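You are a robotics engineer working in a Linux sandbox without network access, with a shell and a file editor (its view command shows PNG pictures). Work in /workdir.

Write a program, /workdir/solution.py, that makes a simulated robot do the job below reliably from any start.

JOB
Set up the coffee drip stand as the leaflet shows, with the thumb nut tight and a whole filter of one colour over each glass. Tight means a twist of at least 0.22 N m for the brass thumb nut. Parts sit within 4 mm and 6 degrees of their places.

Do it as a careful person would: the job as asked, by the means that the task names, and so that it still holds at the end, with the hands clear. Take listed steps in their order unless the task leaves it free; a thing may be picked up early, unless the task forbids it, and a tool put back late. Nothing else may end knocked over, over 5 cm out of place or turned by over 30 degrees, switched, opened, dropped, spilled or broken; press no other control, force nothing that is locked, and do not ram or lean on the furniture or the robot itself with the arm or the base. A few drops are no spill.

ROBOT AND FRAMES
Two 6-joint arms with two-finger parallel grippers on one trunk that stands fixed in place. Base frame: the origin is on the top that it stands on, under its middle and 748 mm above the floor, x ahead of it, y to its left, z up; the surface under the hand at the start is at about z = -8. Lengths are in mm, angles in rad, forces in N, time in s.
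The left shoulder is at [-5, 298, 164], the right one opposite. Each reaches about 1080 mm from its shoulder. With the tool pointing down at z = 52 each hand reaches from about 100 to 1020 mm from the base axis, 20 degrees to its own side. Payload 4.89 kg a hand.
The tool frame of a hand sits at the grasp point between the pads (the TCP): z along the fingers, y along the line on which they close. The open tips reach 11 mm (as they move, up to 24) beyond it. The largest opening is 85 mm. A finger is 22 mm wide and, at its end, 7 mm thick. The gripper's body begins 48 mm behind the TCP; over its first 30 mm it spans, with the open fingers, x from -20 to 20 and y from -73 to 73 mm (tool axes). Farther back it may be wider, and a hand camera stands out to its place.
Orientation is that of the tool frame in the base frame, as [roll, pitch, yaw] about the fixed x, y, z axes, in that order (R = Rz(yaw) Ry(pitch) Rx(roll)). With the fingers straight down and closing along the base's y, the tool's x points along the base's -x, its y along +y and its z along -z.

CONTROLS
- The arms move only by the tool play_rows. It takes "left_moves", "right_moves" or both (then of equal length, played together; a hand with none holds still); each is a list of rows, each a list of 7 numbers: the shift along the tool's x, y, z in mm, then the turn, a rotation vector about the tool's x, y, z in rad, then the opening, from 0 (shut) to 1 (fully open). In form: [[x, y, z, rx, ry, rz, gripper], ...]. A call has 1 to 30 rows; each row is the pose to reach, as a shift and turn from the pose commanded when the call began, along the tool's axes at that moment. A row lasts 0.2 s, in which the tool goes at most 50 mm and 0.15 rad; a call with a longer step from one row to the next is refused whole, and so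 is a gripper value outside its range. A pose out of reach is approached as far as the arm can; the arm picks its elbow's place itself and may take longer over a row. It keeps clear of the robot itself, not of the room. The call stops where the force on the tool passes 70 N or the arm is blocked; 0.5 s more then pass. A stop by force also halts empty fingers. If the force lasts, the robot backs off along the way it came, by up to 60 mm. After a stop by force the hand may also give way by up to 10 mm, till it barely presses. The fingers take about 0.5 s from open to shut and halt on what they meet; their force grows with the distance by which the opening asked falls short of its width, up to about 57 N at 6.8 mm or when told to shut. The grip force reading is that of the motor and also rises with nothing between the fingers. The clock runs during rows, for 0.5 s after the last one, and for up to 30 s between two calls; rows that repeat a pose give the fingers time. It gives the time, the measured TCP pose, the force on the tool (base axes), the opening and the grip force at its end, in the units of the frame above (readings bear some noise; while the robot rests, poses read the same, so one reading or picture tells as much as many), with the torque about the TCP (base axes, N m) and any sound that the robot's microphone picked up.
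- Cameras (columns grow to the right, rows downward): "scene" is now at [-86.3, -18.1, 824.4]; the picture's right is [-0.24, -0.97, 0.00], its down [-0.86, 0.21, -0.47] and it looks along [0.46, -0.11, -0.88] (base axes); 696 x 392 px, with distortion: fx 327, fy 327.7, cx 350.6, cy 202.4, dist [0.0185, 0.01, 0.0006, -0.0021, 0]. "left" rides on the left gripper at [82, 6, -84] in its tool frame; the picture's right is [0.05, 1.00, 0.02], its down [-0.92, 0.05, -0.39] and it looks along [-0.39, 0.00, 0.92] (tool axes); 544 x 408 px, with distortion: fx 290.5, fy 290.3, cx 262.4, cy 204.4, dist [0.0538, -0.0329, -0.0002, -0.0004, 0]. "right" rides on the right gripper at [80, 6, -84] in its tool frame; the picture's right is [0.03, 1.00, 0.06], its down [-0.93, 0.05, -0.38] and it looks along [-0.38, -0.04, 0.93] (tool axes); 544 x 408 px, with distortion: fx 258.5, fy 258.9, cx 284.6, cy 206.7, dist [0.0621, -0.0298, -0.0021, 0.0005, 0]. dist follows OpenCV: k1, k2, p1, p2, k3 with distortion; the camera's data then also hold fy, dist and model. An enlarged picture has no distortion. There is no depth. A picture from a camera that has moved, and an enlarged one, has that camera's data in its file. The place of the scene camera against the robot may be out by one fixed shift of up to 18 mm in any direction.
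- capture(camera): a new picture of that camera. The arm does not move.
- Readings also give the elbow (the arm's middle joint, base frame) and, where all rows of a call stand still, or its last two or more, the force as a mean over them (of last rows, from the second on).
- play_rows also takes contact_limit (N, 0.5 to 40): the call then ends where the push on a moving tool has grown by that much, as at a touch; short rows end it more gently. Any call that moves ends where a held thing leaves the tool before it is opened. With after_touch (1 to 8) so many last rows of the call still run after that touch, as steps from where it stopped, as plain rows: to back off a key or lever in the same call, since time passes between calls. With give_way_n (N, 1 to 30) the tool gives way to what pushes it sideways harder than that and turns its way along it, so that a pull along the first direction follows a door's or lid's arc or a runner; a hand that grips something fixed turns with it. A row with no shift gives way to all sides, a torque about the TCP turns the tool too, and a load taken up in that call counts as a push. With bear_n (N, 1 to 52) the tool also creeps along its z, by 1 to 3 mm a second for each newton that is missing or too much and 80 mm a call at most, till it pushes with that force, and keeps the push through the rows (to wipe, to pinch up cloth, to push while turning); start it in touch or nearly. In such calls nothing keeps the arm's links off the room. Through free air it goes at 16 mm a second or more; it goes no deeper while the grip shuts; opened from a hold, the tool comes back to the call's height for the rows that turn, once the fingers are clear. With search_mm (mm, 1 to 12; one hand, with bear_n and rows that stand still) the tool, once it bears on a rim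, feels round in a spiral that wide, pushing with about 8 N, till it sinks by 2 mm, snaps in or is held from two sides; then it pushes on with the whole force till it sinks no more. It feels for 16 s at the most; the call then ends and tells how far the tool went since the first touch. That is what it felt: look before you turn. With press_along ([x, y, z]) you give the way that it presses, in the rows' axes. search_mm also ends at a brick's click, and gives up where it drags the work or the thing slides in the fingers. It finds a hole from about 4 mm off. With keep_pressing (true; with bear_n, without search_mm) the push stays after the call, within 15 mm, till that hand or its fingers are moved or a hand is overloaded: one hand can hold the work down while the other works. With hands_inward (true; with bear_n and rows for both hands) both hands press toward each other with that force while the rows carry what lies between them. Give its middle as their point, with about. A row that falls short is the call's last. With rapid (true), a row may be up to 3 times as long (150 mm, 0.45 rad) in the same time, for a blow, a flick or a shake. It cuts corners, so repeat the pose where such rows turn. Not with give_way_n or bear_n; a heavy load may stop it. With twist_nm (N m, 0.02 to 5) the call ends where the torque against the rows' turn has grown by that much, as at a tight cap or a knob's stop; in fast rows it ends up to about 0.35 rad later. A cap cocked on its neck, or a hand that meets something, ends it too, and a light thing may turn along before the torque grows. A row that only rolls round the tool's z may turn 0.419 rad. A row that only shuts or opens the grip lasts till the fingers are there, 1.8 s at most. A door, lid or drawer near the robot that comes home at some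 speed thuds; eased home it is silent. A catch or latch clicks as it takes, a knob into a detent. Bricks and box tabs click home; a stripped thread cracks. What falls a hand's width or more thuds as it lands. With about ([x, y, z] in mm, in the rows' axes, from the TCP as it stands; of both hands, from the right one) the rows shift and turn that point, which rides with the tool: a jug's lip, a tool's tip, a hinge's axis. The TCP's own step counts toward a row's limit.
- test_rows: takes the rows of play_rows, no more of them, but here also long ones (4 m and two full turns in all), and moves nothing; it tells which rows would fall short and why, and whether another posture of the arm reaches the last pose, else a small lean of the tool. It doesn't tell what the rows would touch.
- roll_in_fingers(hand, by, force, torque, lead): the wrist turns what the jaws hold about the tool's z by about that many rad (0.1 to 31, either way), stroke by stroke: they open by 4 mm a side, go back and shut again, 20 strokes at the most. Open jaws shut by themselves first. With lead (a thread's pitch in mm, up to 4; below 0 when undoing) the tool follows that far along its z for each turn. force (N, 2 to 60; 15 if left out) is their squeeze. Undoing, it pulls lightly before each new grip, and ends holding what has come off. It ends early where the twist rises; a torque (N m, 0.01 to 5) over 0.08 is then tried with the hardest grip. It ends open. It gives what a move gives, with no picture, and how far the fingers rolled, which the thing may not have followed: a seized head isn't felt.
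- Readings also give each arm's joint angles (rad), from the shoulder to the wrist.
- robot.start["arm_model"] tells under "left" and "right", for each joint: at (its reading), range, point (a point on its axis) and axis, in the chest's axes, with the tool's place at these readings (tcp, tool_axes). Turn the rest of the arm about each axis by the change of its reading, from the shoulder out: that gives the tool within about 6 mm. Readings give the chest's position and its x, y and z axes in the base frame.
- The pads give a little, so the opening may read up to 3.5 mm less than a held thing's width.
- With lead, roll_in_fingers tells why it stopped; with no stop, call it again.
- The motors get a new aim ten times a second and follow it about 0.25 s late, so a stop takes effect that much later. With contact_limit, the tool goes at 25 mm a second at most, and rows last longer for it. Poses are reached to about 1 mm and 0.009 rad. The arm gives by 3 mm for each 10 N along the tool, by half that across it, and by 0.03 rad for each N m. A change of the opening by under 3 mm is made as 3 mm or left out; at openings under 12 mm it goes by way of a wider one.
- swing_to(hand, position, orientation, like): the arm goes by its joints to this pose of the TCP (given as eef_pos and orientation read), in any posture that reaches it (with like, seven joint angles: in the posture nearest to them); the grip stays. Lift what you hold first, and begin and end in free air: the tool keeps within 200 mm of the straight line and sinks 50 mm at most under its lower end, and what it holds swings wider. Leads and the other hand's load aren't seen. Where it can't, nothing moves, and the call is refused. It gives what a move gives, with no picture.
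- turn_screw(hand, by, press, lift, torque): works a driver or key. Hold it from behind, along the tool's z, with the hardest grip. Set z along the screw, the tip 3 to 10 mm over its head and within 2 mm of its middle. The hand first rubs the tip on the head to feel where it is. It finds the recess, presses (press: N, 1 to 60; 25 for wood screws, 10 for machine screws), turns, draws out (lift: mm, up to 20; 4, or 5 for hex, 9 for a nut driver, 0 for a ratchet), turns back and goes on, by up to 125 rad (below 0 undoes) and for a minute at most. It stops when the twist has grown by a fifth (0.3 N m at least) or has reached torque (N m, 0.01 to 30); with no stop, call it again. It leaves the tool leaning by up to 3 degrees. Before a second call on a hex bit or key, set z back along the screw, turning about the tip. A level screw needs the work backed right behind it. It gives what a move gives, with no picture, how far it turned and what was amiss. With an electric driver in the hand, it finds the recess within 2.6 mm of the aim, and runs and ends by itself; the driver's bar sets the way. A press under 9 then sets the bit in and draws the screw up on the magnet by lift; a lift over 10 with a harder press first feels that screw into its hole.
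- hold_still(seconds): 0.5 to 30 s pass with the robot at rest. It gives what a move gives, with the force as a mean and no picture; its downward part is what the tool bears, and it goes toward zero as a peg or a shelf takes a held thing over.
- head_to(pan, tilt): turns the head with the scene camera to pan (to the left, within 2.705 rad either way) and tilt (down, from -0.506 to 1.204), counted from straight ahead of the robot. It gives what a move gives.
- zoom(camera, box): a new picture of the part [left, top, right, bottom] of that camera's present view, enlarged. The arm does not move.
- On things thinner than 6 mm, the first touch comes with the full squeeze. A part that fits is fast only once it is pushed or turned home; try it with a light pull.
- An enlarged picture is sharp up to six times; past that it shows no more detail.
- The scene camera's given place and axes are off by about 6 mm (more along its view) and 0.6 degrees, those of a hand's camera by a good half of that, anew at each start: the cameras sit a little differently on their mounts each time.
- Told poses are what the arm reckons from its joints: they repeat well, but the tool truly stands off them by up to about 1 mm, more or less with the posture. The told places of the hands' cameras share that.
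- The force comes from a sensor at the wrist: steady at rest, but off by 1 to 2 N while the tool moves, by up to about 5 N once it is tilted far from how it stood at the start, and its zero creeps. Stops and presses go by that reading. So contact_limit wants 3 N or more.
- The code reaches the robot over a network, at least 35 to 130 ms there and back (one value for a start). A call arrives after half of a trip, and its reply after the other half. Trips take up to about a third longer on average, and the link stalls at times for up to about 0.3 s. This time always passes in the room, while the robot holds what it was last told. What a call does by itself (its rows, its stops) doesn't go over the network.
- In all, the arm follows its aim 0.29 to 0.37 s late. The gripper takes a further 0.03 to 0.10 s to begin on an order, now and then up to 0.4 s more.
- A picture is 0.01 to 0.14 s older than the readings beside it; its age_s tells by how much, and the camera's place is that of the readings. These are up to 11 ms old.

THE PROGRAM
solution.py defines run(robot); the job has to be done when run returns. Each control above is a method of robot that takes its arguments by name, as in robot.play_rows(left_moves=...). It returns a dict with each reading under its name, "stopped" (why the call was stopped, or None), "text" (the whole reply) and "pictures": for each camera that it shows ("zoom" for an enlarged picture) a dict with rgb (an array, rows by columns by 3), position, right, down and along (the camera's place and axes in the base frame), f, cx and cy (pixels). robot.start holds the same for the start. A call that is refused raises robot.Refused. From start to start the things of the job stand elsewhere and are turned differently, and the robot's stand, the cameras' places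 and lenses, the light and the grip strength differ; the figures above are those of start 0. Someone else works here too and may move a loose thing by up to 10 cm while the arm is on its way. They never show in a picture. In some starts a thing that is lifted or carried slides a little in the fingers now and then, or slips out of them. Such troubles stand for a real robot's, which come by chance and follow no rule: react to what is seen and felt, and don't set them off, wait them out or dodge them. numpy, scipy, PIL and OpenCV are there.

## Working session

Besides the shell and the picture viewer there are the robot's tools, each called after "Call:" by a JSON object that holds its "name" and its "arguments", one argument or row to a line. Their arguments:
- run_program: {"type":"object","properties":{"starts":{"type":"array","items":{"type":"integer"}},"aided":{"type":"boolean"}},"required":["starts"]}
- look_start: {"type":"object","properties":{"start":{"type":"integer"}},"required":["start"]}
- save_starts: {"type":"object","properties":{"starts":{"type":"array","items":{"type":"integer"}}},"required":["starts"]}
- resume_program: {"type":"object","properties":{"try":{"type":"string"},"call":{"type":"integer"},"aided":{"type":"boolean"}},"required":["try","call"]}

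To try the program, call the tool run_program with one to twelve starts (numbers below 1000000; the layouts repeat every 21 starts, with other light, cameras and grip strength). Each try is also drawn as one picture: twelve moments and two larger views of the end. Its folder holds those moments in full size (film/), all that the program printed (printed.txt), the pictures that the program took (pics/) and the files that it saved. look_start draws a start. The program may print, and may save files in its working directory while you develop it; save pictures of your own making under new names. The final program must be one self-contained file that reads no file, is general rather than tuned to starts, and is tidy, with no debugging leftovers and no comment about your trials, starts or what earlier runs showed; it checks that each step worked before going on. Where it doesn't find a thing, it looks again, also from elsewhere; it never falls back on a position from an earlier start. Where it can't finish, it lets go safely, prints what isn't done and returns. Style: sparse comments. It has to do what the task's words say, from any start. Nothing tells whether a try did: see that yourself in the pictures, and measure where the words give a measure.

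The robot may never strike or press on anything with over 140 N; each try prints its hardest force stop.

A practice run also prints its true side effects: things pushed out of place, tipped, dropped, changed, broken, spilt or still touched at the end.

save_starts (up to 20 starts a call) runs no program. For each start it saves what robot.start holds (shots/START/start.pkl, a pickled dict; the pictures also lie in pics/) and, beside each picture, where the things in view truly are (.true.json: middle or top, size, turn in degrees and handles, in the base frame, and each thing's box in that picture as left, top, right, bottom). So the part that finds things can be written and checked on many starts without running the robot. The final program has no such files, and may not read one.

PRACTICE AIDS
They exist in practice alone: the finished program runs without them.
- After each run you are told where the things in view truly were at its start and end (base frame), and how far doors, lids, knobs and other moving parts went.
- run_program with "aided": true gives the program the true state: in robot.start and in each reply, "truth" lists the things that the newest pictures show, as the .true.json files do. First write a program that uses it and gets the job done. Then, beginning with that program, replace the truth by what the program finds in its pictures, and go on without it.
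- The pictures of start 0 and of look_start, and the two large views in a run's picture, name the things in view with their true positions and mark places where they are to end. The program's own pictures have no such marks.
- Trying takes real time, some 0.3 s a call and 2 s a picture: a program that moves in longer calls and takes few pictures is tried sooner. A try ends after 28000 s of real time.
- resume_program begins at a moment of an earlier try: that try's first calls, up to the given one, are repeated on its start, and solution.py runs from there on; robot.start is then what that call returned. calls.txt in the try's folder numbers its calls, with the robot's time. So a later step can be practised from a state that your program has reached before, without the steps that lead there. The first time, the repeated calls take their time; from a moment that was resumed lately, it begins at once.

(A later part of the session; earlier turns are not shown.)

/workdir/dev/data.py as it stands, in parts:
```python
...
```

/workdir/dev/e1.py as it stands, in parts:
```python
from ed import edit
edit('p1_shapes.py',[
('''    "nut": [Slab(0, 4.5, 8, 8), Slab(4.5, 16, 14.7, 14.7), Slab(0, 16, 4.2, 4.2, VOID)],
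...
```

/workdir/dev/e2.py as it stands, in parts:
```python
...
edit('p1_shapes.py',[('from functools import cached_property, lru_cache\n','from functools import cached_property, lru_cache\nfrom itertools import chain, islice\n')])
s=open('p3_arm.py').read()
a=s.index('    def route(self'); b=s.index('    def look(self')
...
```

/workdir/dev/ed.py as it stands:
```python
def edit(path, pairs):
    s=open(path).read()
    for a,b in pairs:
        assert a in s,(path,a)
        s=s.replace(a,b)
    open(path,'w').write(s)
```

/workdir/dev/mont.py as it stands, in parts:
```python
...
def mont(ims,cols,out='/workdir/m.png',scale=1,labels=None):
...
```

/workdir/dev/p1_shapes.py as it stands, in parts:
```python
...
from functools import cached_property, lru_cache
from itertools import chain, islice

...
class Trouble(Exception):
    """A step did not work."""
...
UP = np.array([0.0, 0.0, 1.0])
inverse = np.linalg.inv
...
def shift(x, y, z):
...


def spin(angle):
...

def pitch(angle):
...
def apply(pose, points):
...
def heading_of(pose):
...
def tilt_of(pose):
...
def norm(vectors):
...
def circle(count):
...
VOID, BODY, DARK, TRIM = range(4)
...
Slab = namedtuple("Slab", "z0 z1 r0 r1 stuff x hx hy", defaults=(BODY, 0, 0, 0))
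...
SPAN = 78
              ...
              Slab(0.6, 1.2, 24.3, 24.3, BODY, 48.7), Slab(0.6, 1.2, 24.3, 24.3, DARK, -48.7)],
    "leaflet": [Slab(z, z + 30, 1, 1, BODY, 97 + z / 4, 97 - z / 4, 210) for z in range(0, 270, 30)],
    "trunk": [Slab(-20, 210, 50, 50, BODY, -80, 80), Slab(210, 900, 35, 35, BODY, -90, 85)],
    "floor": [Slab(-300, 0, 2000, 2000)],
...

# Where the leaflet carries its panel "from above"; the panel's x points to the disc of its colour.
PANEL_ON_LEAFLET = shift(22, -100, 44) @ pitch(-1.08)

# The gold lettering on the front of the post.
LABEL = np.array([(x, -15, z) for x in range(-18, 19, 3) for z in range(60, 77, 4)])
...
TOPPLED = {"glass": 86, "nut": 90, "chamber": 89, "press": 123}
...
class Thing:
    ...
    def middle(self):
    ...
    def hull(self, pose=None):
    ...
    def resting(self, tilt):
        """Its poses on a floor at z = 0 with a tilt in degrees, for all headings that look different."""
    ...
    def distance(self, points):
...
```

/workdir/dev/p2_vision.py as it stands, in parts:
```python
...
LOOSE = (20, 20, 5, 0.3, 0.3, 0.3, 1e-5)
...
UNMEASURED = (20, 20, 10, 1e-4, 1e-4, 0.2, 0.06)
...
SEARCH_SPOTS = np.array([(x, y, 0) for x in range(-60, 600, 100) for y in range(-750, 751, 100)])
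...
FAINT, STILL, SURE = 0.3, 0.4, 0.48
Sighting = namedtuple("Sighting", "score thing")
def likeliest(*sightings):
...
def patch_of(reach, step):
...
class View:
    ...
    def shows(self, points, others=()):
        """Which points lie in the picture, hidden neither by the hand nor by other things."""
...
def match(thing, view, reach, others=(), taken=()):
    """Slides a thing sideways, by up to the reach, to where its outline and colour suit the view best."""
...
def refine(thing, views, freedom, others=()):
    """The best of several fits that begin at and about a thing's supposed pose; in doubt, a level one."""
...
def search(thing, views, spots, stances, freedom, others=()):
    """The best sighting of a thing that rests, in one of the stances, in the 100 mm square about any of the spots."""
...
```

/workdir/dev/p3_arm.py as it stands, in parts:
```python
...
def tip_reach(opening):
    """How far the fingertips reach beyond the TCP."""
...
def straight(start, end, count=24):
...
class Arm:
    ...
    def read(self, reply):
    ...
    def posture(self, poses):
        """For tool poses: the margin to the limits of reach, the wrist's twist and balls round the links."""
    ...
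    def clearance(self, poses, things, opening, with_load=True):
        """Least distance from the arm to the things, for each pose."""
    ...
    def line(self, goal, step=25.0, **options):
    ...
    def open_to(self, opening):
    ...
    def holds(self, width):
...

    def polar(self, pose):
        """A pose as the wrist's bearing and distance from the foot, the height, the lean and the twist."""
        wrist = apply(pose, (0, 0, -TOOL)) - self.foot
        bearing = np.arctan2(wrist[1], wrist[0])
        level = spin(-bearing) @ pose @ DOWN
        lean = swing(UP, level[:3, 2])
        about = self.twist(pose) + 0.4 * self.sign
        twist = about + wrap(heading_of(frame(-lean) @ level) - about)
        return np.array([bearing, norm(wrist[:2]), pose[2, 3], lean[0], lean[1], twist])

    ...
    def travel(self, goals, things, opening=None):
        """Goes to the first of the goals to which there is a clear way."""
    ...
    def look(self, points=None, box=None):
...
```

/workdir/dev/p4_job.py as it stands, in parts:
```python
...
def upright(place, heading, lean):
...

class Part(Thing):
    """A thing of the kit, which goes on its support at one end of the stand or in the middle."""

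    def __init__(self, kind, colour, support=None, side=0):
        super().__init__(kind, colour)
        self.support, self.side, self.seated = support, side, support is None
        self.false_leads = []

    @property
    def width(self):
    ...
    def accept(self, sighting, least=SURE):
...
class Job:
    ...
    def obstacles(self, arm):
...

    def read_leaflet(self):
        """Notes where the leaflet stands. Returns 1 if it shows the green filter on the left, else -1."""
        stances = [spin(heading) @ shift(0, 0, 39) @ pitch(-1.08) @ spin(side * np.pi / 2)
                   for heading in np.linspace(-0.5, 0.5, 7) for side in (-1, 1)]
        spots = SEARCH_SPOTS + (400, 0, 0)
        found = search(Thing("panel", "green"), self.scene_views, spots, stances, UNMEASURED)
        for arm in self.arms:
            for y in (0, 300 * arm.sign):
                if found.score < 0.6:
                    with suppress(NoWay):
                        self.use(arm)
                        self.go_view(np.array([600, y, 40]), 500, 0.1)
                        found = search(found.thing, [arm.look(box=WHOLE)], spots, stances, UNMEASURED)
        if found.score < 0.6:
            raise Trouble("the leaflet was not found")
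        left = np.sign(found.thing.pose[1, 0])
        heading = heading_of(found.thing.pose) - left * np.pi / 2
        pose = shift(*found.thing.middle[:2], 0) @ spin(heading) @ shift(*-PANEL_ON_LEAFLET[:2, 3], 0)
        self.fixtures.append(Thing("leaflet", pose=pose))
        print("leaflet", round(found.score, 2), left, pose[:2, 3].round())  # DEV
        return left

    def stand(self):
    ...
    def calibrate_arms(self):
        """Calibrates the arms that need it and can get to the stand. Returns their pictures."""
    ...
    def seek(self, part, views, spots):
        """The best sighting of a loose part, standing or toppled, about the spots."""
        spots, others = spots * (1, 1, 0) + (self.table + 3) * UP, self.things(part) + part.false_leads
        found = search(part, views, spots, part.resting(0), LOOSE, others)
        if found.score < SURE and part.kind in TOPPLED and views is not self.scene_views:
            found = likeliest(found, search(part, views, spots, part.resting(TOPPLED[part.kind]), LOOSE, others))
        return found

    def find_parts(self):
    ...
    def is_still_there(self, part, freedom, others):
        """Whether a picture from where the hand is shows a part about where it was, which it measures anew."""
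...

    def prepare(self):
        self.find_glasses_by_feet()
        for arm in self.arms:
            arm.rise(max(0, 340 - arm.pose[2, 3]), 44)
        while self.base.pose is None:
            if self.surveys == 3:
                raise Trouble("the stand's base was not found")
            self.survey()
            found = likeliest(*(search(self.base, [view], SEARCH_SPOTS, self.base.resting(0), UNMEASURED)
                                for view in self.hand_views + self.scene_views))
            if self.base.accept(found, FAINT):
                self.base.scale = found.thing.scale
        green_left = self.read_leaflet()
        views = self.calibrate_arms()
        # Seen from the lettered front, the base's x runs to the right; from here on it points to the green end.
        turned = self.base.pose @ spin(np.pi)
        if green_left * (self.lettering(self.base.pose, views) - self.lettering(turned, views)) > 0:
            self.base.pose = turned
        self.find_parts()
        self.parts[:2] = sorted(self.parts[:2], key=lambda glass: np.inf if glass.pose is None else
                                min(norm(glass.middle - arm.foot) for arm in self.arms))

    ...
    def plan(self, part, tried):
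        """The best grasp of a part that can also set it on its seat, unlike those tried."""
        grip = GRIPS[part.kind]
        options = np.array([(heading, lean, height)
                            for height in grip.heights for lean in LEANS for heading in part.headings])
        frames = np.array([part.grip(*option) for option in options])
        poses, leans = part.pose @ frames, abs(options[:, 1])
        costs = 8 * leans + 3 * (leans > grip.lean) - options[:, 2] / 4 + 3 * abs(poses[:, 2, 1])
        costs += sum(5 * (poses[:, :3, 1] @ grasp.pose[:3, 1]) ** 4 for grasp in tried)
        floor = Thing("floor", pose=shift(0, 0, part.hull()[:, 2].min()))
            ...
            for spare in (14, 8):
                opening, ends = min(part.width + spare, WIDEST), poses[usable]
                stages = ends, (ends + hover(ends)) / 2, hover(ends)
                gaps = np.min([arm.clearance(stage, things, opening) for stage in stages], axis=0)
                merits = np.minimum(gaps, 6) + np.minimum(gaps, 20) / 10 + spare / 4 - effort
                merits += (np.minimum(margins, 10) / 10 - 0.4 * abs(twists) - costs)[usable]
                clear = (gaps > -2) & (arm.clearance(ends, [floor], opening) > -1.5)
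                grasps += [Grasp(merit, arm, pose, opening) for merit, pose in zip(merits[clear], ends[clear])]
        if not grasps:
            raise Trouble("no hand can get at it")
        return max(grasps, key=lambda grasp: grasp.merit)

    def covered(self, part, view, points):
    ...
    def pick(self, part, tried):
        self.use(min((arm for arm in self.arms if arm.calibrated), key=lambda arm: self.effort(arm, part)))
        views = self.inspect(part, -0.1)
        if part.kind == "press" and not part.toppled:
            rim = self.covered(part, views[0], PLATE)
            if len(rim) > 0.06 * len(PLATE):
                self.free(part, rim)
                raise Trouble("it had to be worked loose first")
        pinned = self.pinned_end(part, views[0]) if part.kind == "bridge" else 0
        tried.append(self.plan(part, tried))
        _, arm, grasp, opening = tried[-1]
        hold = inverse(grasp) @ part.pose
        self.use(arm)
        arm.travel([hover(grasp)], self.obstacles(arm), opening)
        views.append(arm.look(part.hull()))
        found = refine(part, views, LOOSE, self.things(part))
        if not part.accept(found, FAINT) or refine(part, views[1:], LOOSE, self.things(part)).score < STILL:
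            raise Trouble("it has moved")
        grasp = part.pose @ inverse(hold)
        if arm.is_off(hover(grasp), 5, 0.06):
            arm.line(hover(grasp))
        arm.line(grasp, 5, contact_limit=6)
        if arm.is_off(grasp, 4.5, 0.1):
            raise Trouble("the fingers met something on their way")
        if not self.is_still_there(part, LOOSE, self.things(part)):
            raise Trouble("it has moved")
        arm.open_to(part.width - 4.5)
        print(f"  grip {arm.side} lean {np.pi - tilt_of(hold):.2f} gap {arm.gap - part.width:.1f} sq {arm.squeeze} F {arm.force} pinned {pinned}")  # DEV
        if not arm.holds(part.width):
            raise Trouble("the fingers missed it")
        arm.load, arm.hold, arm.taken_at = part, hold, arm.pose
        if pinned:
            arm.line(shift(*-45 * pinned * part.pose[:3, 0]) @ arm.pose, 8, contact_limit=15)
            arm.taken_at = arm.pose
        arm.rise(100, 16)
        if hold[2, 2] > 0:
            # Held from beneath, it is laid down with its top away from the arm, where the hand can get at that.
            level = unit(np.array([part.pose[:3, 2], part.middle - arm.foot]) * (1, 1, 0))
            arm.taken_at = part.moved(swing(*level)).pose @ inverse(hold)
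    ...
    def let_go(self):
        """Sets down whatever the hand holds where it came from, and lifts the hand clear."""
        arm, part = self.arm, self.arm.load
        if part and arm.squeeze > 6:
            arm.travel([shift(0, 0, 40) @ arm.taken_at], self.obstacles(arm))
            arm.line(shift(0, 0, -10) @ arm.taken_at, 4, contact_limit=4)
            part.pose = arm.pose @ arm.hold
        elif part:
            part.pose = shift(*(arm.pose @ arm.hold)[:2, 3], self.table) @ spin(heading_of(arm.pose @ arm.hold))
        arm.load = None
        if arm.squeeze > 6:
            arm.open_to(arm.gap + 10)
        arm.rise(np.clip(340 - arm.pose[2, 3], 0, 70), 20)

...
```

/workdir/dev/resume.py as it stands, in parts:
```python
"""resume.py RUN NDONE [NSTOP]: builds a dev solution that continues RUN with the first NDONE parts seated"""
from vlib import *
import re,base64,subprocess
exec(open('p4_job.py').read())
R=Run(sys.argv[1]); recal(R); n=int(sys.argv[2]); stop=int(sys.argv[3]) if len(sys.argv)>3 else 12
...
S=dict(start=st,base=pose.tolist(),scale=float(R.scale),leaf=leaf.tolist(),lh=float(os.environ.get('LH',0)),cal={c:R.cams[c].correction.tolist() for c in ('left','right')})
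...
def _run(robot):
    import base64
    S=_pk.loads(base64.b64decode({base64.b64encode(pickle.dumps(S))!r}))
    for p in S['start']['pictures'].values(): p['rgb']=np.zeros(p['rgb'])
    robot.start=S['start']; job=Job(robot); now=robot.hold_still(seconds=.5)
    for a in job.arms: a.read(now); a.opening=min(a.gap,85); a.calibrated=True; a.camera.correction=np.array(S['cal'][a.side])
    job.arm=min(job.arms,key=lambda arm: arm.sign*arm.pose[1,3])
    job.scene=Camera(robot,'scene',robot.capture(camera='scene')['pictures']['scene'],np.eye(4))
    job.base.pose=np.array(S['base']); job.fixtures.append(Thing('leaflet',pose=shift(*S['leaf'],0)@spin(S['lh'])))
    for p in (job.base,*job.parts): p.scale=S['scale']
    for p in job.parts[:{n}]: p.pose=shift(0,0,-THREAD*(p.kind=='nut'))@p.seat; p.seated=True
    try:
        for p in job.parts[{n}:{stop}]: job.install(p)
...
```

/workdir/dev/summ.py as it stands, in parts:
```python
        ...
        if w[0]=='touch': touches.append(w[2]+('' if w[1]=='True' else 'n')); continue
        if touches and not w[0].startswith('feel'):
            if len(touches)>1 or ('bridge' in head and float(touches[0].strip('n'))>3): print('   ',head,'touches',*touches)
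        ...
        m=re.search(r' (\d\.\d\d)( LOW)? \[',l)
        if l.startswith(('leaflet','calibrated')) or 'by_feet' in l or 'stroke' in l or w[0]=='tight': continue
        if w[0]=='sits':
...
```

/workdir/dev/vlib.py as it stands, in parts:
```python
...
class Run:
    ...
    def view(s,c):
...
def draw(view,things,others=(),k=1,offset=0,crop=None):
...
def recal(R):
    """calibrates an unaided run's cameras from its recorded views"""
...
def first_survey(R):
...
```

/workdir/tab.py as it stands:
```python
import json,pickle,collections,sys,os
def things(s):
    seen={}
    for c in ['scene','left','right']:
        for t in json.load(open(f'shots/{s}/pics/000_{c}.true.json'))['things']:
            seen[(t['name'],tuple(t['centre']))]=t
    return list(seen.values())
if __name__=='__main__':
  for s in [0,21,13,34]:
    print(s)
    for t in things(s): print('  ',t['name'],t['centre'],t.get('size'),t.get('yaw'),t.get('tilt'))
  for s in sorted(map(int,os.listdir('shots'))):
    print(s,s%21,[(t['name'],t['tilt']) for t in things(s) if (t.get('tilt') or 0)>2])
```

```bash
cd /workdir/dev && python3 - <<'E'
import glob,re,numpy as np
for d in sorted(glob.glob('/workdir/runs/0[123]*')):
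    try: L=open(d+'/out.txt').read().splitlines()
    except: continue
    for l in L:
        if 'measure_hold' in l:
            m=re.search(r'd \[(.*)\]',l)
            if m and np.linalg.norm(np.array(m.group(1).split(),float))>2.2: print(d[-13:],l)
E
grep -h "  grip" ../runs/0[23]6*/out.txt | awk '{print $8}' | sort -n | awk '{a[NR]=$1} END{print NR,a[1],a[int(NR*.05)],a[int(NR*.25)],a[int(NR/2)],a[int(NR*.75)],a[NR]}'; for f in ../runs/0[23]6*/out.txt; do echo -n "$(basename $(dirname $f)) "; grep "  grip" $f | awk '{printf "%s ",$8}'; echo; done
```

```text
/020_start118   measure_hold? brass nut 0.89 [412.9 182.1 207. ] tilt 0 d [ 0.4 -0.9 -2. ]
/024_start118   measure_hold? red press 0.85 [371.6 289.7 257.8] tilt 72 d [-0.6  0.2 -3.5]
/025_start118   measure_hold? red press 0.89 [412.  133.8 259.8] tilt 71 d [ 0.  -0.1 -3.2]
/026_start420   measure_hold? green saucer 0.69 [ 494.2 -217.1  203.3] tilt 0 d [-0.7 -1.2 -1.9]
/026_start420   measure_hold? green chamber 0.71 [ 490.7 -238.9  244.9] tilt 0 d [-0.4 -0.8 -2.1]
/026_start421   measure_hold? green press 0.06 LOW [ 500.1 -258.8  259.2] tilt 13 d [4.  4.8 3.4]
/026_start421   measure_hold? green press 0.71 [ 473.6 -221.1  252.5] tilt 18 d [ 5.1  7.6 -4.7]
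/026_start424   measure_hold? red chamber 0.83 [459.8 253.8 237.5] tilt 1 d [ 1.  -0.1 -3.5]
/026_start428   measure_hold? red press 0.90 [ 432.1 -130.8  232.2] tilt 0 d [ 0.4  0.  -2.8]
/026_start428   measure_hold? green lid 0.83 [ 407.1 -295.1  232.7] tilt 1 d [-0.5  0.1 -5.6]
/026_start431   measure_hold? brass nut 0.83 [ 424.1 -213.9  194.9] tilt 11 d [ 0.  -0.1 -2.6]
/026_start431   measure_hold? red chamber 0.76 [ 516.5 -241.   229.3] tilt 0 d [ 1.9 -1.4 -0.6]
/026_start431   measure_hold? red press 0.89 [ 508.  -248.3  242.2] tilt 1 d [ 0.3 -0.3 -2.3]
/026_start432   measure_hold? red chamber 0.81 [362.7 202.7 227.1] tilt 1 d [0.7 0.6 5. ]
/026_start434   measure_hold? brass nut 0.85 [406.5 129.6 199.1] tilt 3 d [ 0.7 -0.1 -3.2]
/026_start434   measure_hold? red press 0.89 [397.7 238.8 244. ] tilt 1 d [ 0.6  0.8 -2. ]
/026_start436   measure_hold? green chamber 0.70 [ 549.5 -107.1  228.9] tilt 7 d [-4.5 -2.4  2.1]
/036_start426   measure_hold? red chamber 0.78 [ 528.7 -183.7  226.9] tilt 1 d [ 0.1  0.2 -5.7]
/036_start426   measure_hold? green press 0.91 [ 392.8 -112.7  240.7] tilt 6 d [ 0.7  0.5 -2.1]
/036_start426   measure_hold? red press 0.88 [ 504.  -160.7  193.5] tilt 0 d [-1.1 -0.2 -2.5]
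/036_start435   measure_hold? green chamber 0.74 [350.3 177.5 252.4] tilt 0 d [ 0.5 -0.2 -3.7]
/036_start439   measure_hold? green lid 0.86 [ 441.4 -228.4  248.2] tilt 16 d [ 0.2 -0.3 -2.5]
/036_start439   measure_hold? red lid 0.78 [ 553.3 -288.2  258.3] tilt 16 d [ 0.  -0.4 -3.4]
/036_start442   measure_hold? red chamber 0.76 [ 445.3 -122.8  238.6] tilt 1 d [-0.9  0.8 -8.1]
/036_start463   measure_hold? brass nut 0.85 [ 441.6 -226.3  208.1] tilt 1 d [-0.3  1.2 -4. ]
270 14.4 17.1 21.2 27.8 33.4 52.9
026_start420 22.5 19.1 17.2 29.8 25.2 22.6 21.5 22.3 23.1 22.6 21.7 22.0 
026_start421 32.2 31.0 27.6 33.2 38.4 34.0 33.3 27.5 31.8 32.9 
026_start422 28.4 28.2 23.6 36.7 31.0 32.3 31.5 26.8 26.6 27.7 25.1 30.6 
026_start424 30.9 16.0 18.4 36.8 36.1 24.6 29.8 23.7 23.8 25.9 23.2 21.4 20.9 
026_start425 31.1 15.7 20.7 30.4 30.9 30.8 25.2 26.2 25.1 21.1 21.2 26.3 24.6 
026_start428 33.7 34.1 26.9 26.4 39.0 33.5 32.7 26.5 34.4 34.7 26.7 27.5 
026_start429 17.1 17.8 17.1 17.1 17.3 17.5 21.2 17.1 18.5 17.2 21.0 15.6 
026_start430 21.2 16.1 21.0 31.7 32.8 33.2 28.5 25.2 26.6 30.0 25.1 27.5 
026_start431 17.8 17.3 17.8 20.3 17.4 16.8 17.6 17.1 16.9 15.9 17.4 18.8 
026_start432 37.2 45.3 35.3 50.2 50.3 37.8 41.5 37.5 45.4 39.6 33.9 32.2 
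026_start434 24.7 41.4 24.8 42.1 29.4 32.8 31.5 33.2 30.9 35.8 29.1 28.2 
026_start436 20.0 20.3 16.9 30.3 25.0 26.1 21.9 26.2 22.0 26.6 32.0 20.6 27.8 
036_start423 38.2 29.5 29.9 45.4 35.5 44.0 30.2 37.5 29.1 40.0 33.2 34.7 
036_start426 30.1 20.0 22.0 30.7 29.6 37.6 22.0 24.6 36.3 34.6 25.3 25.2 
036_start427 14.4 21.8 15.9 33.1 25.0 23.5 21.3 21.6 29.9 20.4 19.9 23.7 
036_start433 30.3 30.9 29.5 52.3 51.1 42.4 36.1 42.7 33.5 40.7 32.9 39.4 31.3 
036_start435 18.6 18.2 19.1 17.2 29.8 18.9 26.7 17.9 20.5 19.8 18.8 24.0 24.6 
036_start437 35.5 28.0 27.3 42.1 28.2 35.4 27.8 27.5 36.8 38.0 29.8 30.0 
036_start438 17.1 18.7 17.5 
036_start439 44.6 45.3 34.6 52.9 35.0 44.2 35.1 35.7 39.5 38.4 31.2 32.8 
036_start440 34.2 33.4 26.5 33.3 33.9 32.8 33.6 33.0 25.4 26.4 28.9 28.2 
036_start442 20.2 19.9 20.0 17.1 19.8 19.5 19.3 19.8 16.8 15.0 18.5 19.0 
036_start463 37.4 37.2 23.8 30.0 36.9 36.6 36.6 30.1 30.5 29.9 35.2 35.7 
```

```bash
cd /workdir/dev && ls ../runs/036_start438 && python3 - <<'E'
import re,numpy as np,sys
sys.path.insert(0,'/workdir')
T={442:(670,-83,-81),463:(670,-83,-81),433:(642,184,-82),437:(645,146,-87),438:(593,229,-105),423:(634,116,-78),426:(680,-128,-79),427:(643,191,-87),435:(638,64,-99),439:(715,-124,-82),440:(615,197,-107)}
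for s,(x,y,a) in T.items():
    p=np.array(re.search(r'leaflet \S+ \S+ \[(.*)\]',open(f'/workdir/runs/036_start{s}/out.txt').read()).group(1).split(),float)
    h=np.radians(a+90); d=p-(x,y); print(s,np.round([d@(np.cos(h),np.sin(h)),d@(-np.sin(h),np.cos(h))]))
import os; os.chdir('/workdir')
from tab import things
t=things(18); print([x for x in (t.values() if isinstance(t,dict) else t) if 'leaflet' in str(x)])
E
```

```text
calls.pkl
calls.txt
film
film.png
log.txt
out.txt
pics
printed.txt
solution.py
442 [-124.    1.]
463 [-120.    4.]
433 [-82.  -7.]
437 [-117.   -6.]
438 [-115.   -8.]
423 [-121.   -6.]
426 [-122.    3.]
427 [-101.   -1.]
435 [-106.   15.]
439 [-93.   8.]
440 [-102.  -13.]
[{'name': 'drip stand leaflet', 'centre': [593.0, 229.0, 124.0], 'size': [420.0, 193.0, 265.0], 'yaw': -105.0, 'tilt': 0, 'foot_top_z': [-9.0, 257.0], 'box': [253, 149, 548, 398]}]
```

```bash
cd /workdir/dev && cat > t_f.py <<'E'
from vlib import *
T={442:(670,-83,127,-81),463:(670,-83,127,-81),433:(642,184,126,-82),437:(645,146,132,-87),438:(593,229,124,-105),423:(634,116,125,-78),426:(680,-128,127,-79),427:(643,191,127,-87),435:(638,64,132,-99),439:(715,-124,127,-82),440:(615,197,128,-107)}
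stances = [spin(heading) @ shift(0, 0, 39) @ pitch(-1.08) @ spin(side * np.pi / 2) for heading in np.linspace(-0.5, 0.5, 7) for side in (-1, 1)]
for s,(x,y,z,a) in list(T.items())[int(sys.argv[1])::2]:
    R=Run(f'036_start{s}'); recal(R)
    sv=[R.view(c) for c in R.Z if c['kw']['camera']=='scene'][3:7]; hv=first_survey(R)
    f=search(Thing('panel','green'),sv,SEARCH_SPOTS+(400,0,0),stances,UNMEASURED)
    t0=time.time(); g=search(f.thing,hv,f.thing.middle[None]*(1,1,0),[shift(*-f.thing.middle[:2],0)@f.thing.pose],UNMEASURED)
    tr=inverse(shift(x,y,z-132.5)@spin(np.radians(a+90))@shift(-96.5,0,0))
    print(s,*[f'{k.score:.2f} {(tr@k.thing.pose)[:3,3].round(1)} {k.thing.scale:.3f} {np.degrees(heading_of(tr@k.thing.pose)):.1f} |' for k in (f,g)],round(time.time()-t0,1),flush=True)
E
(python3 t_f.py 0 > o1.txt 2>&1 & python3 t_f.py 1; wait; cat o1.txt)
```

```text
463 0.96 [ -0.3 -95.9  43.3] 0.967 -89.7 | 0.90 [  22.8 -101.4   44.6] 0.994 -89.5 | 0.1
437 0.97 [   1.4 -105.6   38.8] 0.981 89.7 | 0.92 [ 22.6 -99.9  43.6] 0.994 89.9 | 0.5
423 0.95 [  -2.6 -106.5   45.7] 0.971 -90.3 | 0.00 [  -2.6 -106.5   45.7] 0.971 -90.3 | 0.1
427 0.97 [  17.4 -100.7   44.8] 0.984 89.9 | 0.92 [  23.5 -100.1   42.1] 0.998 90.1 | 0.2
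439 0.96 [ 26.  -92.2  44.5] 1.002 90.1 | 0.95 [  26.9 -100.7   44.5] 1.001 90.3 | 0.1
442 0.95 [ -3.1 -97.7  43.5] 0.962 -89.0 | 0.87 [  21.5 -101.5   45.1] 0.988 -89.7 | 0.1
433 0.97 [  37.5 -106.9   45.8] 1.000 89.9 | 0.94 [  23.4 -100.9   42.9] 1.001 89.9 | 0.3
438 0.96 [   4.3 -107.5   47. ] 0.978 90.2 | 0.88 [ 24.8 -99.2  44.5] 0.993 89.6 | 0.3
426 0.96 [ -2.7 -97.   44.5] 0.974 -90.2 | 0.92 [ 24.8 -98.6  45.6] 0.991 -89.9 | 0.1
435 0.97 [ 14.5 -85.6  39.9] 0.991 -89.5 | 0.90 [ 21.9 -98.9  44.2] 0.992 -90.0 | 0.3
440 0.96 [  18.5 -113.4   42.9] 0.981 -89.7 | 0.94 [ 24.5 -99.3  42.4] 0.997 -90.2 | 0.3
```

```bash
cd /workdir/dev && mkdir -p old/v036 && cp p?_*.py old/v036/ && python3 - <<'E'
from ed import edit
edit('p1_shapes.py',[
('''    "leaflet": [Slab(z, z + 30, 1, 1, BODY, 97 + z / 4, 97 - z / 4, 210) for z in range(0, 270, 30)],
''','''    "leaflet": [Slab(0, 120, 1, 1, BODY, 0, 209, 150)],
'''),
('''# Where the leaflet carries its panel "from above"; the panel's x points to the disc of its colour.
PANEL_ON_LEAFLET = shift(22, -100, 44) @ pitch(-1.08)

''',''),
('from itertools import chain, islice','from itertools import chain, islice, product'),
])
edit('p4_job.py',[
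('''class Part(Thing):
''','''def leaflet_behind(panel):
    return Thing("leaflet", pose=panel.pose @ spin(np.pi * (panel.pose[1, 0] < 0)) @ shift(100, -100, -120))


class Part(Thing):
'''),
('''    def read_leaflet(self):
        """Notes where the leaflet stands. Returns 1 if it shows the green filter on the left, else -1."""
''','''    def find_panel(self):
        """The leaflet's picture of the finished stand from above, with its x toward the green filter."""
'''),
('''        left = np.sign(found.thing.pose[1, 0])
        heading = heading_of(found.thing.pose) - left * np.pi / 2
        pose = shift(*found.thing.middle[:2], 0) @ spin(heading) @ shift(*-PANEL_ON_LEAFLET[:2, 3], 0)
        self.fixtures.append(Thing("leaflet", pose=pose))
        print("leaflet", round(found.score, 2), left, pose[:2, 3].round())  # DEV
        return left
''','''        return found.thing
'''),
('''        green_left = self.read_leaflet()
        views = self.calibrate_arms()
''','''        panel = self.find_panel()
        self.fixtures.append(leaflet_behind(panel))
        views = self.calibrate_arms()
        found = search(panel, self.hand_views, panel.middle[None], [shift(*-panel.middle) @ panel.pose], UNMEASURED)
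        if found.score > SURE:
            self.fixtures[-1] = leaflet_behind(found.thing)
        print("leaflet", round(found.score, 2), np.sign(panel.pose[1, 0]), self.fixtures[-1].pose.round(4).tolist())  # DEV
'''),
('''        if green_left * (self.lettering''','''        if panel.pose[1, 0] * (self.lettering'''),
('''        """The best sighting of a loose part, standing or toppled, about the spots."""
        spots, others = spots * (1, 1, 0) + (self.table + 3) * UP, self.things(part) + part.false_leads
        found = search(part, views, spots, part.resting(0), LOOSE, others)
        if found.score < SURE and part.kind in TOPPLED and views is not self.scene_views:
            found = likeliest(found, search(part, views, spots, part.resting(TOPPLED[part.kind]), LOOSE, others))
        return found
''','''        """The best sighting of a loose part about the spots: standing or toppled, on the table or on the base."""
        spots, others = spots * (1, 1, 0) + (self.table + 3) * UP, self.things(part) + part.false_leads
        raised = spots[self.base.distance(spots) < 100] + 20 * UP
        found = Sighting(0.0, part)
        for places, tilt in product((spots, raised), sorted({0, TOPPLED.get(part.kind, 0)})):
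            found = likeliest(found, search(part, views, places, part.resting(tilt), LOOSE, others))
            if found.score > SURE or views is self.scene_views:
                break
        return found
'''),
('''    def prepare(self):
''','''    def check_unmoved(self, part):
        """A picture from where the hand is, which has to show a part in its place unless something hides that."""
        view, others = self.arm.look(part.hull()), self.things(part)
        hidden = view.shows(part.hull(), others).sum() < 0.6 * view.shows(part.hull()).sum()
        print(f"  check {part} {refine(part, [view], LOOSE, others).score:.2f} [hidden {hidden}]")  # DEV
        if not hidden and refine(part, [view], LOOSE, others).score < STILL:
            raise Trouble("it has moved")
        return view

    def prepare(self):
'''),
('''        views.append(arm.look(part.hull()))
        found = refine(part, views, LOOSE, self.things(part))
        if not part.accept(found, FAINT) or refine(part, views[1:], LOOSE, self.things(part)).score < STILL:
            raise Trouble("it has moved")
''','''        views.append(self.check_unmoved(part))
        if not part.accept(refine(part, views, LOOSE, self.things(part)), FAINT):
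            raise Trouble("the pictures of it disagree")
'''),
('''        if not self.is_still_there(part, LOOSE, self.things(part)):
            raise Trouble("it has moved")
        arm.open_to(part.width - 4.5)
''','''        self.check_unmoved(part)
        arm.grasp(part.width)
'''),
('''        if not arm.holds(part.width):
            raise Trouble("the fingers missed it")
        arm.load, arm.hold''','''        arm.load, arm.hold'''),
('''            part.pose = shift(*(arm.pose @ arm.hold)[:2, 3], self.table) @ spin(heading_of(arm.pose @ arm.hold))
''','''            lost_at = arm.pose @ arm.hold
            over_seat = norm((lost_at - part.seat)[:2, 3]) < 8
            part.pose = part.seat if over_seat else shift(*lost_at[:2, 3], self.table) @ spin(heading_of(lost_at))
'''),
])
edit('p3_arm.py',[
('''    def polar(self, pose):
''','''    def grasp(self, width):
        self.open_to(width - 4.5)
        if self.squeeze < 22:
            self.open_to(self.opening - 3.1)
        if not self.holds(width):
            raise Trouble("the fingers missed it")

    def polar(self, pose):
''')])
E
cat > t_g.py <<'E'
from vlib import *
exec(open('p4_job.py').read()); note=lambda *a:None
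R=Run('036_start438'); recal(R)
job=Job(R)
for a in job.arms: a.calibrated=True
job.base.pose=R.base.pose
for p in (job.base,*job.parts): p.scale=R.scale
for p in job.parts[:2]: p.pose=p.seat; p.seated=True
stances = [spin(heading) @ shift(0, 0, 39) @ pitch(-1.08) @ spin(side * np.pi / 2) for heading in np.linspace(-0.5, 0.5, 7) for side in (-1, 1)]
sv=[R.view(c) for c in R.Z if c['kw']['camera']=='scene'][3:7]; hv=first_survey(R)
panel=search(Thing('panel','green'),sv,SEARCH_SPOTS+(400,0,0),stances,UNMEASURED).thing
found = search(panel, hv, panel.middle[None], [shift(*-panel.middle) @ panel.pose], UNMEASURED); print(found.score)
job.fixtures.append(leaflet_behind(found.thing)); L=job.fixtures[-1]
br=job.parts[2]; br.pose=shift(417,193,-8); ims=[]
for n in (155,159,163,167):
    v=R.view(n); f=job.seek(br,[v],br.middle+patch_of(150,100)); print(n,f.score,f.thing.middle,tilt_of(f.thing.pose)); ims.append(cv2.resize(draw(v,[f.thing,L]),(640,480)))
br.pose=f.thing.pose
try: g=job.plan(br,[]); print(g.merit,g.pose)
except Trouble as e: print(e)
mont(ims,2)
E
python3 t_g.py
```

```text
0.881895838501409
155 0.26292769967729923 [404.12 145.34  21.51] 0.2755424648122993
159 0.7260246970825545 [436.15 151.59  16.36] 0.20914017310296495
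163 0.4127797926442156 [437.23 152.93  18.22] 0.22080080415397063
167 0.807330944753423 [436.88 152.08  18.05] 0.3330177090753436
no hand can get at it
```

View /workdir/m.png

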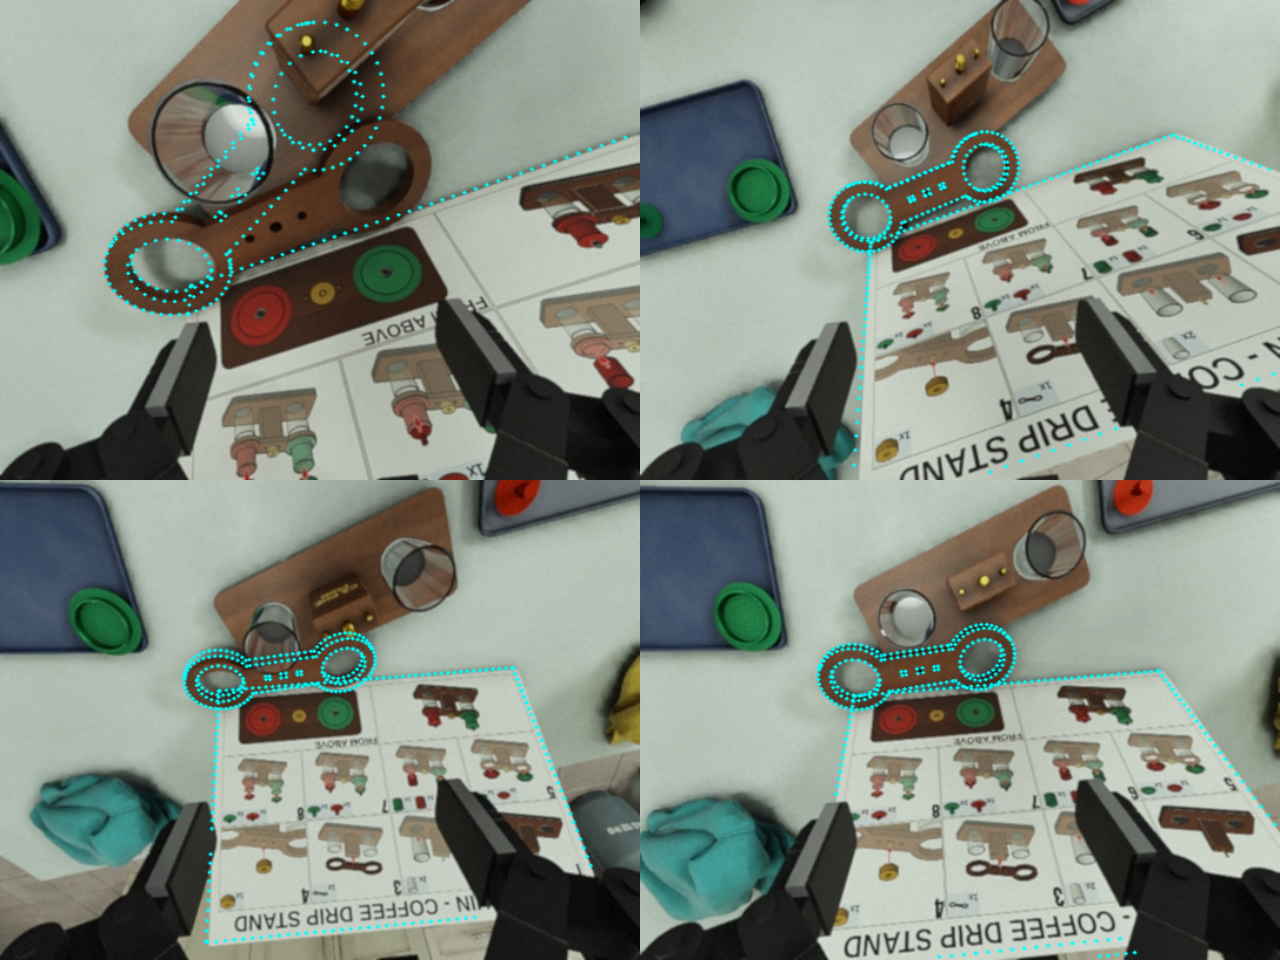

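```bash
cd /workdir/dev && python3 - <<'E'
from ed import edit
edit('p4_job.py',[
('''        """The best grasp of a part that can also set it on its seat, unlike those tried."""''',
 '''        """The best grasp of a part that can also set it on its seat, unlike those tried, or None."""'''),
('''        if not grasps:
            raise Trouble("no hand can get at it")
        return max(grasps, key=lambda grasp: grasp.merit)
''','''        return max(grasps, key=lambda grasp: grasp.merit, default=None)

    def drag_out(self, bridge):
        """Hooks the fingers into a ring of the bridge and draws it to where there is most room."""
        arm, things, ways = self.arm, self.things(bridge), []
        for side, turn, heading in product((1, -1), (0, -0.3, 0.3), circle(12)):
            hole = apply(bridge.pose, (side * SPAN * bridge.scale, 0, 0))
            start = upright((*hole[:2], self.table + 4 + tip_reach(8)), heading, 0)
            path = straight(start, shift(*side * 150 * spin(heading_of(bridge.pose) + turn)[:3, 0]) @ start)
            room = arm.clearance(path, things, 8)
            if room.min() > 10 and arm.posture(path)[0].min() > 10:
                ways.append((room.min() + room[-1], path))
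        if ways:
            path = max(ways, key=lambda way: way[0])[1]
            arm.travel([shift(0, 0, 70) @ path[0]], self.obstacles(arm), 8)
            if not arm.line(path[0], 5, contact_limit=4):
                arm.line(path[-1], 5, contact_limit=5)
                bridge.pose = arm.pose @ inverse(path[3]) @ bridge.pose
'''),
('''        tried.append(self.plan(part, tried))
        _, arm, grasp, opening = tried[-1]
''','''        best = self.plan(part, tried)
        if best is None:
            if part.kind == "bridge":
                self.drag_out(part)
            raise Trouble("no hand could get at it")
        tried.append(best)
        _, arm, grasp, opening = best
'''),
])
edit('resume.py',[
("leaf=np.array(re.search(r'leaflet \\S+ \\S+ \\[(.*)\\]',out).group(1).split(),float)",
'''stances = [spin(heading) @ shift(0, 0, 39) @ pitch(-1.08) @ spin(side * np.pi / 2) for heading in np.linspace(-0.5, 0.5, 7) for side in (-1, 1)]
sv=[R.view(c) for c in R.Z if c['kw']['camera']=='scene'][3:7]; hv=first_survey(R)
panel=search(Thing('panel','green'),sv,SEARCH_SPOTS+(400,0,0),stances,UNMEASURED).thing
leaf=leaflet_behind(search(panel, hv, panel.middle[None], [shift(*-panel.middle) @ panel.pose], UNMEASURED).thing).pose'''),
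("pose=shift(*S['leaf'],0)@spin(S['lh'])","pose=np.array(S['leaf'])")])
E
python3 resume.py 036_start438 2 4
```

```text
1585 ../solution.py
```

Call:
{"name": "resume_program", "arguments": {
  "try": "036_start438",
  "call": 148
}}

```text
start 438: the program ran to its end; ended at 578 s after 220 calls; force stops 0; side effects: none; picture: runs/037_start438/film.png
truly, at the start (base frame, mm): phin stand base middle [369.0, 243.0, 60.0], turned -85.0 degrees; filter bridge middle [143.0, 222.0, -3.0], turned 32.0 degrees; green phin saucer middle [313.0, -21.0, 6.0], turned 137.0 degrees; green phin chamber middle [165.0, -168.0, 21.0], turned -109.0 degrees; green phin press middle [259.0, -164.0, 9.0], turned -70.0 degrees; green phin lid middle [59.0, -130.0, 6.0], turned -140.0 degrees; tasting glass middle [347.0, 626.0, 33.0], turned -95.0 degrees; red phin saucer middle [242.0, 443.0, 9.0], turned 122.0 degrees; red phin chamber middle [260.0, 643.0, 21.0], turned -95.0 degrees; red phin press middle [335.0, 447.0, 9.0], turned -84.0 degrees; red phin lid middle [255.0, 561.0, 10.0], turned -95.0 degrees; tasting glass middle [230.0, -226.0, 33.0], turned -10.0 degrees; brass thumb nut middle [369.0, 700.0, 5.0], turned 122.0 degrees; drip stand leaflet middle [593.0, 229.0, 124.0], turned -105.0 degrees; navy parts tray middle [230.0, -115.0, -2.0], turned -109.0 degrees
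truly, at the end (base frame, mm): phin stand base middle [369.0, 244.0, 60.0], turned -85.0 degrees; filter bridge middle [369.0, 243.0, 110.0], turned 95.0 degrees; green phin saucer middle [313.0, -21.0, 6.0], turned 137.0 degrees; green phin chamber middle [165.0, -168.0, 21.0], turned -109.0 degrees; green phin press middle [259.0, -164.0, 9.0], turned -70.0 degrees; green phin lid middle [59.0, -130.0, 6.0], turned -140.0 degrees; tasting glass middle [376.0, 166.0, 46.0], turned 166.0 degrees; red phin saucer middle [242.0, 443.0, 9.0], turned 122.0 degrees; red phin chamber middle [260.0, 643.0, 21.0], turned -95.0 degrees; red phin press middle [335.0, 447.0, 9.0], turned -84.0 degrees; red phin lid middle [255.0, 561.0, 10.0], turned -95.0 degrees; tasting glass middle [362.0, 322.0, 46.0], turned 40.0 degrees; brass thumb nut middle [369.0, 244.0, 124.0], turned 65.0 degrees
```

```bash
cd /workdir/dev && grep -v "tight\|stroke" ../runs/037_start438/out.txt | cut -c1-170
```

```text
2 t=250 wooden bridge #0
  find_parts wooden bridge 0.52 [437.2 151.9  14.9] tilt 10 
  find_parts green saucer 0.73 [314.1 -20.3   6.3] tilt 2 
  find_parts red saucer 0.67 [241.8 444.5   5.9] tilt 7 
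  find_parts green lid 0.82 [  58.7 -129.9    1.8] tilt 2 
  find_parts red lid 0.83 [255.9 563.2  10.4] tilt 0 
  find_parts green chamber 0.72 [ 166.3 -167.9   21.4] tilt 1 
  find_parts red chamber 0.54 [260.2 644.6  22. ] tilt 2 
  find_parts green press 0.88 [ 260.  -163.5   11.6] tilt 1 
  find_parts red press 0.82 [335.7 448.3   9.9] tilt 2 
  find_parts brass nut 0.73 [368.7 701.    5.8] tilt 7 
  inspect wooden bridge 0.83 [436.4 152.2  20. ] tilt 19 d [-0.8  0.3  5.2]
wooden bridge: no hand could get at it
48 t=333 wooden bridge #1
  inspect wooden bridge 0.18 LOW [449.9  15.3  14.2] tilt 8 d [ 1.3 -6.3 -5.3]
  inspect wooden bridge 0.76 [430.5  16.9   9.8] tilt 6 d [-18.1  -4.7  -9.7]
  inspect wooden bridge 0.80 [431.4  16.1  10.8] tilt 6 d [ 0.8 -0.9  1. ]
  check wooden bridge 0.78 [hidden False]
  pick wooden bridge 0.77 [431.1  16.2  10.7] tilt 6 d [-0.3  0.2 -0.1]
  check wooden bridge 0.81 [hidden False]
  grip left lean 0.00 gap -1.0 sq 26.9 F [-0.5  0.  -0.6] pinned 0
  measure_hold? wooden bridge 0.73 [302.1 240.6 180.2] tilt 1 d [0.7 0.4 0.8]
  place? wooden base 0.72 [369.9 243.7  60.2] tilt 0 d [ 0.8  0.5 -0.1]
  measure_hold? wooden bridge 0.74 [370.  244.3 155.3] tilt 1 d [-0.5 -0.   0.3]
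  touch True 0.7 drop 0.0 at [-0.5 -0.5]
  inspect wooden bridge 0.69 [370.1 243.6 111.1] tilt 0 d [ 0.2 -0.2  0.2]
  sits [ 0.2 -0.2  0.2] tilt 0.01
76 t=372 brass nut #0
  inspect brass nut 0.92 [367.8 700.    6.8] tilt 0 d [-0.9 -1.   1. ]
  check brass nut 0.89 [hidden False]
  pick brass nut 0.88 [368.1 700.4   6.1] tilt 6 d [ 0.3  0.4 -0.8]
  check brass nut 0.90 [hidden True]
  grip left lean 0.00 gap -1.2 sq 27.3 F [-0.9  0.1  0.6] pinned 0
  measure_hold? brass nut 0.85 [413.  233.2 206. ] tilt 3 d [ 0.4  0.6 -0.3]
  place? wooden bridge 0.69 [369.7 244.5 110.9] tilt 0 d [-0.5  1.  -0. ]
  measure_hold? brass nut 0.87 [370.  244.7 157.4] tilt 1 d [-0.1  0.   0.1]
  touch True 2.1 drop 0.0 at [-0.2  0. ]
  measure_hold? brass nut 0.90 [369.1 244.5 144.5] tilt 0 d [-0.2 -0.   0.3]
  touch True 3.3 drop 0.0 at [ 1.6 -0.1]
  measure_hold? brass nut 0.87 [371.3 244.3 144.7] tilt 0 d [ 0.3 -0.  -0.2]
  touch True 2.9 drop 0.0 at [0.9 0.8]
  measure_hold? brass nut 0.90 [369.5 245.4 145.1] tilt 0 d [-0.2 -0.3 -0.1]
  touch True 2.7 drop 0.0 at [-0.5  1. ]
  measure_hold? brass nut 0.90 [369.4 245.5 144.6] tilt 0 d [0.3 0.1 0.3]
  touch True 3.1 drop 0.0 at [-1.4 -0.9]
  measure_hold? brass nut 0.91 [368.3 243.8 144.9] tilt 1 d [ 0.2 -0.1 -0.1]
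  touch True 2.1 drop 0.0 at [ 1.  -1.4]
  measure_hold? brass nut 0.89 [370.4 243.1 144. ] tilt 0 d [-0.1  0.1 -0.3]
  touch True 2.7 drop 0.0 at [-1.3 -0.2]
  measure_hold? brass nut 0.90 [368.  244.4 144.7] tilt 0 d [0.1 0.1 0.1]
  touch True 2.6 drop 0.0 at [-1.4 -2.2]
  measure_hold? brass nut 0.91 [367.2 242.6 145. ] tilt 0 d [-0.3 -0.1  0.2]
  touch True 2.8 drop 0.0 at [ 1.2 -2.2]
  measure_hold? brass nut 0.89 [370.9 242.4 144.8] tilt 0 d [ 0.1  0.3 -0. ]
  touch True 2.7 drop 0.0 at [ 2.2 -1.2]
  measure_hold? brass nut 0.87 [372.1 243.1 144.9] tilt 0 d [ 0.1 -0.2  0.1]
  touch True 2.8 drop 0.0 at [2.1 0.8]
  measure_hold? brass nut 0.89 [371.6 245.5 144.7] tilt 0 d [ 0.2 -0.2 -0. ]
  touch True 2.9 drop 0.0 at [0.8 1.9]
  measure_hold? brass nut 0.89 [370.5 246.8 144.5] tilt 0 d [-0.   0.4  0.1]
  touch True 2.8 drop 0.0 at [-1.3  2.3]
  measure_hold? brass nut 0.90 [367.8 246.9 144.7] tilt 0 d [-0.1 -0.2 -0.1]
  touch True -1.8 drop 0.0 at [ 0.  -0.7]
  inspect brass nut 0.86 [369.4 244.3 134.3] tilt 4 d [-0.2 -0.2  0.6]
  sits [-0.2 -0.2  0.6] tilt 0.07
  install wooden base 0.70 [368.8 245.7  62.3] tilt 0 d [-1.1  1.9  2.1]
  inspect brass nut 0.97 [368.9 245.3 126. ] tilt 1 d [ 0.4 -1.1  1. ]
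  sits [ 0.4 -1.1  1. ] tilt 0.01
done
```

```bash
cd /workdir/dev && sed -i "s/if touches and not w\[0\].startswith('feel'):/if touches and not w[0].startswith(('feel','measure')):/; s/or 'stroke' in l or w\[0\]=='tight'/or 'stroke' in l or w[0] in ('tight','push','far','room','brace') or l[:2] in (' [',' -')/" summ.py && python3 - <<'E'
import glob,re,numpy as np
for d in sorted(glob.glob('/workdir/runs/0[123]*')):
    try: L=open(d+'/out.txt').read().splitlines()
    except: continue
    cur=None;T={}
    for l in L:
        m=re.match(r'(?:\d+ )?t=\d+ (.*)',l)
        if m: cur=m.group(1)
        m=re.match(r'  touch (\w+) (\S+) drop \S+ at \[(.*)\]',l)
        if m: T.setdefault(cur,[]).append(m.group(2))
    o=[f"{k}: {' '.join(v)}" for k,v in T.items() if k and ('nut' in k or (len(v)>1 and 'glass' not in k) or len(v)>2)]
    if o: print(d[-12:],'; '.join(o))
E
grep "brass nut" ../runs/037_start438/log.txt | grep "feel_in" | grep -v zoom | cut -d' ' -f1,2,8- | cut -c1-170 | sed -n '1,3p;11p;27p'; grep stroke ../runs/037_start438/out.txt | cut -c1-90
```

```text
s/014_start7 brass nut #0: -0.3
/015_start15 brass nut #0: -2.3
/015_start19 wooden bridge #0: 22.4 22.2 11.3; brass nut #0: -3.8
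/015_start20 brass nut #3: -2.8; green chamber #0: 6.3 6.5 6.6 6.1 6.1 6.7 6.6 6.2 6.3 6.2 6.4 6.2 6.1 6.0
s/015_start3 clear glass #0: -2.3 3.4 3.1 3.6 3.4 3.4 3.1 3.1 3.5 2.8 2.9 3.4 3.5 3.1 2.6; brass nut #0: -2.5; brass nut #1: -2.2
020_start118 brass nut #0: 1.6 2.1 2.2 2.2 -2.2
/020_start15 brass nut #0: -2.2
s/020_start6 brass nut #0: -2.3
026_start420 brass nut #0: -1.7
026_start421 brass nut #0: -4.1
026_start422 brass nut #0: -0.8
026_start424 brass nut #1: -3.1
026_start425 brass nut #1: -0.1
026_start428 brass nut #0: -1.0
026_start429 brass nut #0: -2.0
026_start430 brass nut #0: -3.8
026_start431 brass nut #0: -3.1
026_start432 brass nut #0: -1.0
026_start434 brass nut #0: -2.0
026_start436 brass nut #0: 0.3
036_start423 brass nut #0: -2.9
036_start426 brass nut #0: 1.7 0.3
036_start427 brass nut #0: -1.3
036_start433 brass nut #2: -1.1
036_start435 brass nut #0: -1.5
036_start437 brass nut #0: -1.3
036_start439 brass nut #0: -3.3
036_start440 brass nut #0: -3.0
036_start442 brass nut #0: -4.0
036_start463 wooden bridge #0: 22.2 23.7 11.2; brass nut #0: -3.8
037_start438 brass nut #0: 2.1 3.3 2.9 2.7 3.1 2.1 2.7 2.6 2.8 2.7 2.8 2.9 2.8 -1.8
96 t=400.2 {'left_moves': 11, 'contact_limit': 4} [370.6, 243.9, 157.7] gap 28.1 sq 26.7 F[-0.7, 0.2, -1.4] T[-0.04, -0.1, 0.0] {'stopped': "stopped in row 10 (left hand)
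99 t=403.1 {'left_moves': 7, 'contact_limit': 4} [372.7, 243.9, 158.6] gap 28.1 sq 27.5 F[0.3, 0.5, 0.0] T[-0.09, 0.02, 0.01] {'stopped': "stopped in row 5 (left hand): t
102 t=406.1 {'left_moves': 7, 'contact_limit': 4} [371.8, 244.8, 158.4] gap 28.1 sq 27.0 F[0.0, -0.3, 0.1] T[0.04, -0.03, 0.0] {'stopped': "stopped in row 5 (left hand): 
126 t=430.3 {'left_moves': 7, 'contact_limit': 4} [373.2, 244.7, 158.1] gap 28.1 sq 26.3 F[0.2, -0.4, 0.6] T[0.06, -0.01, 0.01] {'stopped': "stopped in row 6 (left hand):
  stroke [369.5 244.8 147.3] [-3.8 -0.3  3.9] 0.04 
  stroke [368.5 244.3 146.7] [-1.2  0.2  2.7] 0.03 
  stroke [368.2 243.7 147.4] [-4.5 -3.1  3.7] 0.04 
  stroke [369.2 244.8 147. ] [-0.7  0.1  3.6] 0.03 
  stroke [369.2 244.9 146.6] [-1.4  4.1  2.5] 0.04 
  stroke [369.3 244.9 147. ] [0.3 3.  2.3] 0.03 
  stroke [369.2 244.7 146.9] [-1.1  2.7  2.9] 0.04 
  stroke [369.3 244.1 147. ] [ 2.2 -1.   0.2] -0.03 stopped in row 10 (left hand): the tor
  stroke [369.4 243.8 148. ] [ 1.3  1.3 -0.6] -0.32 stopped in row 3 (left hand): the torq
```

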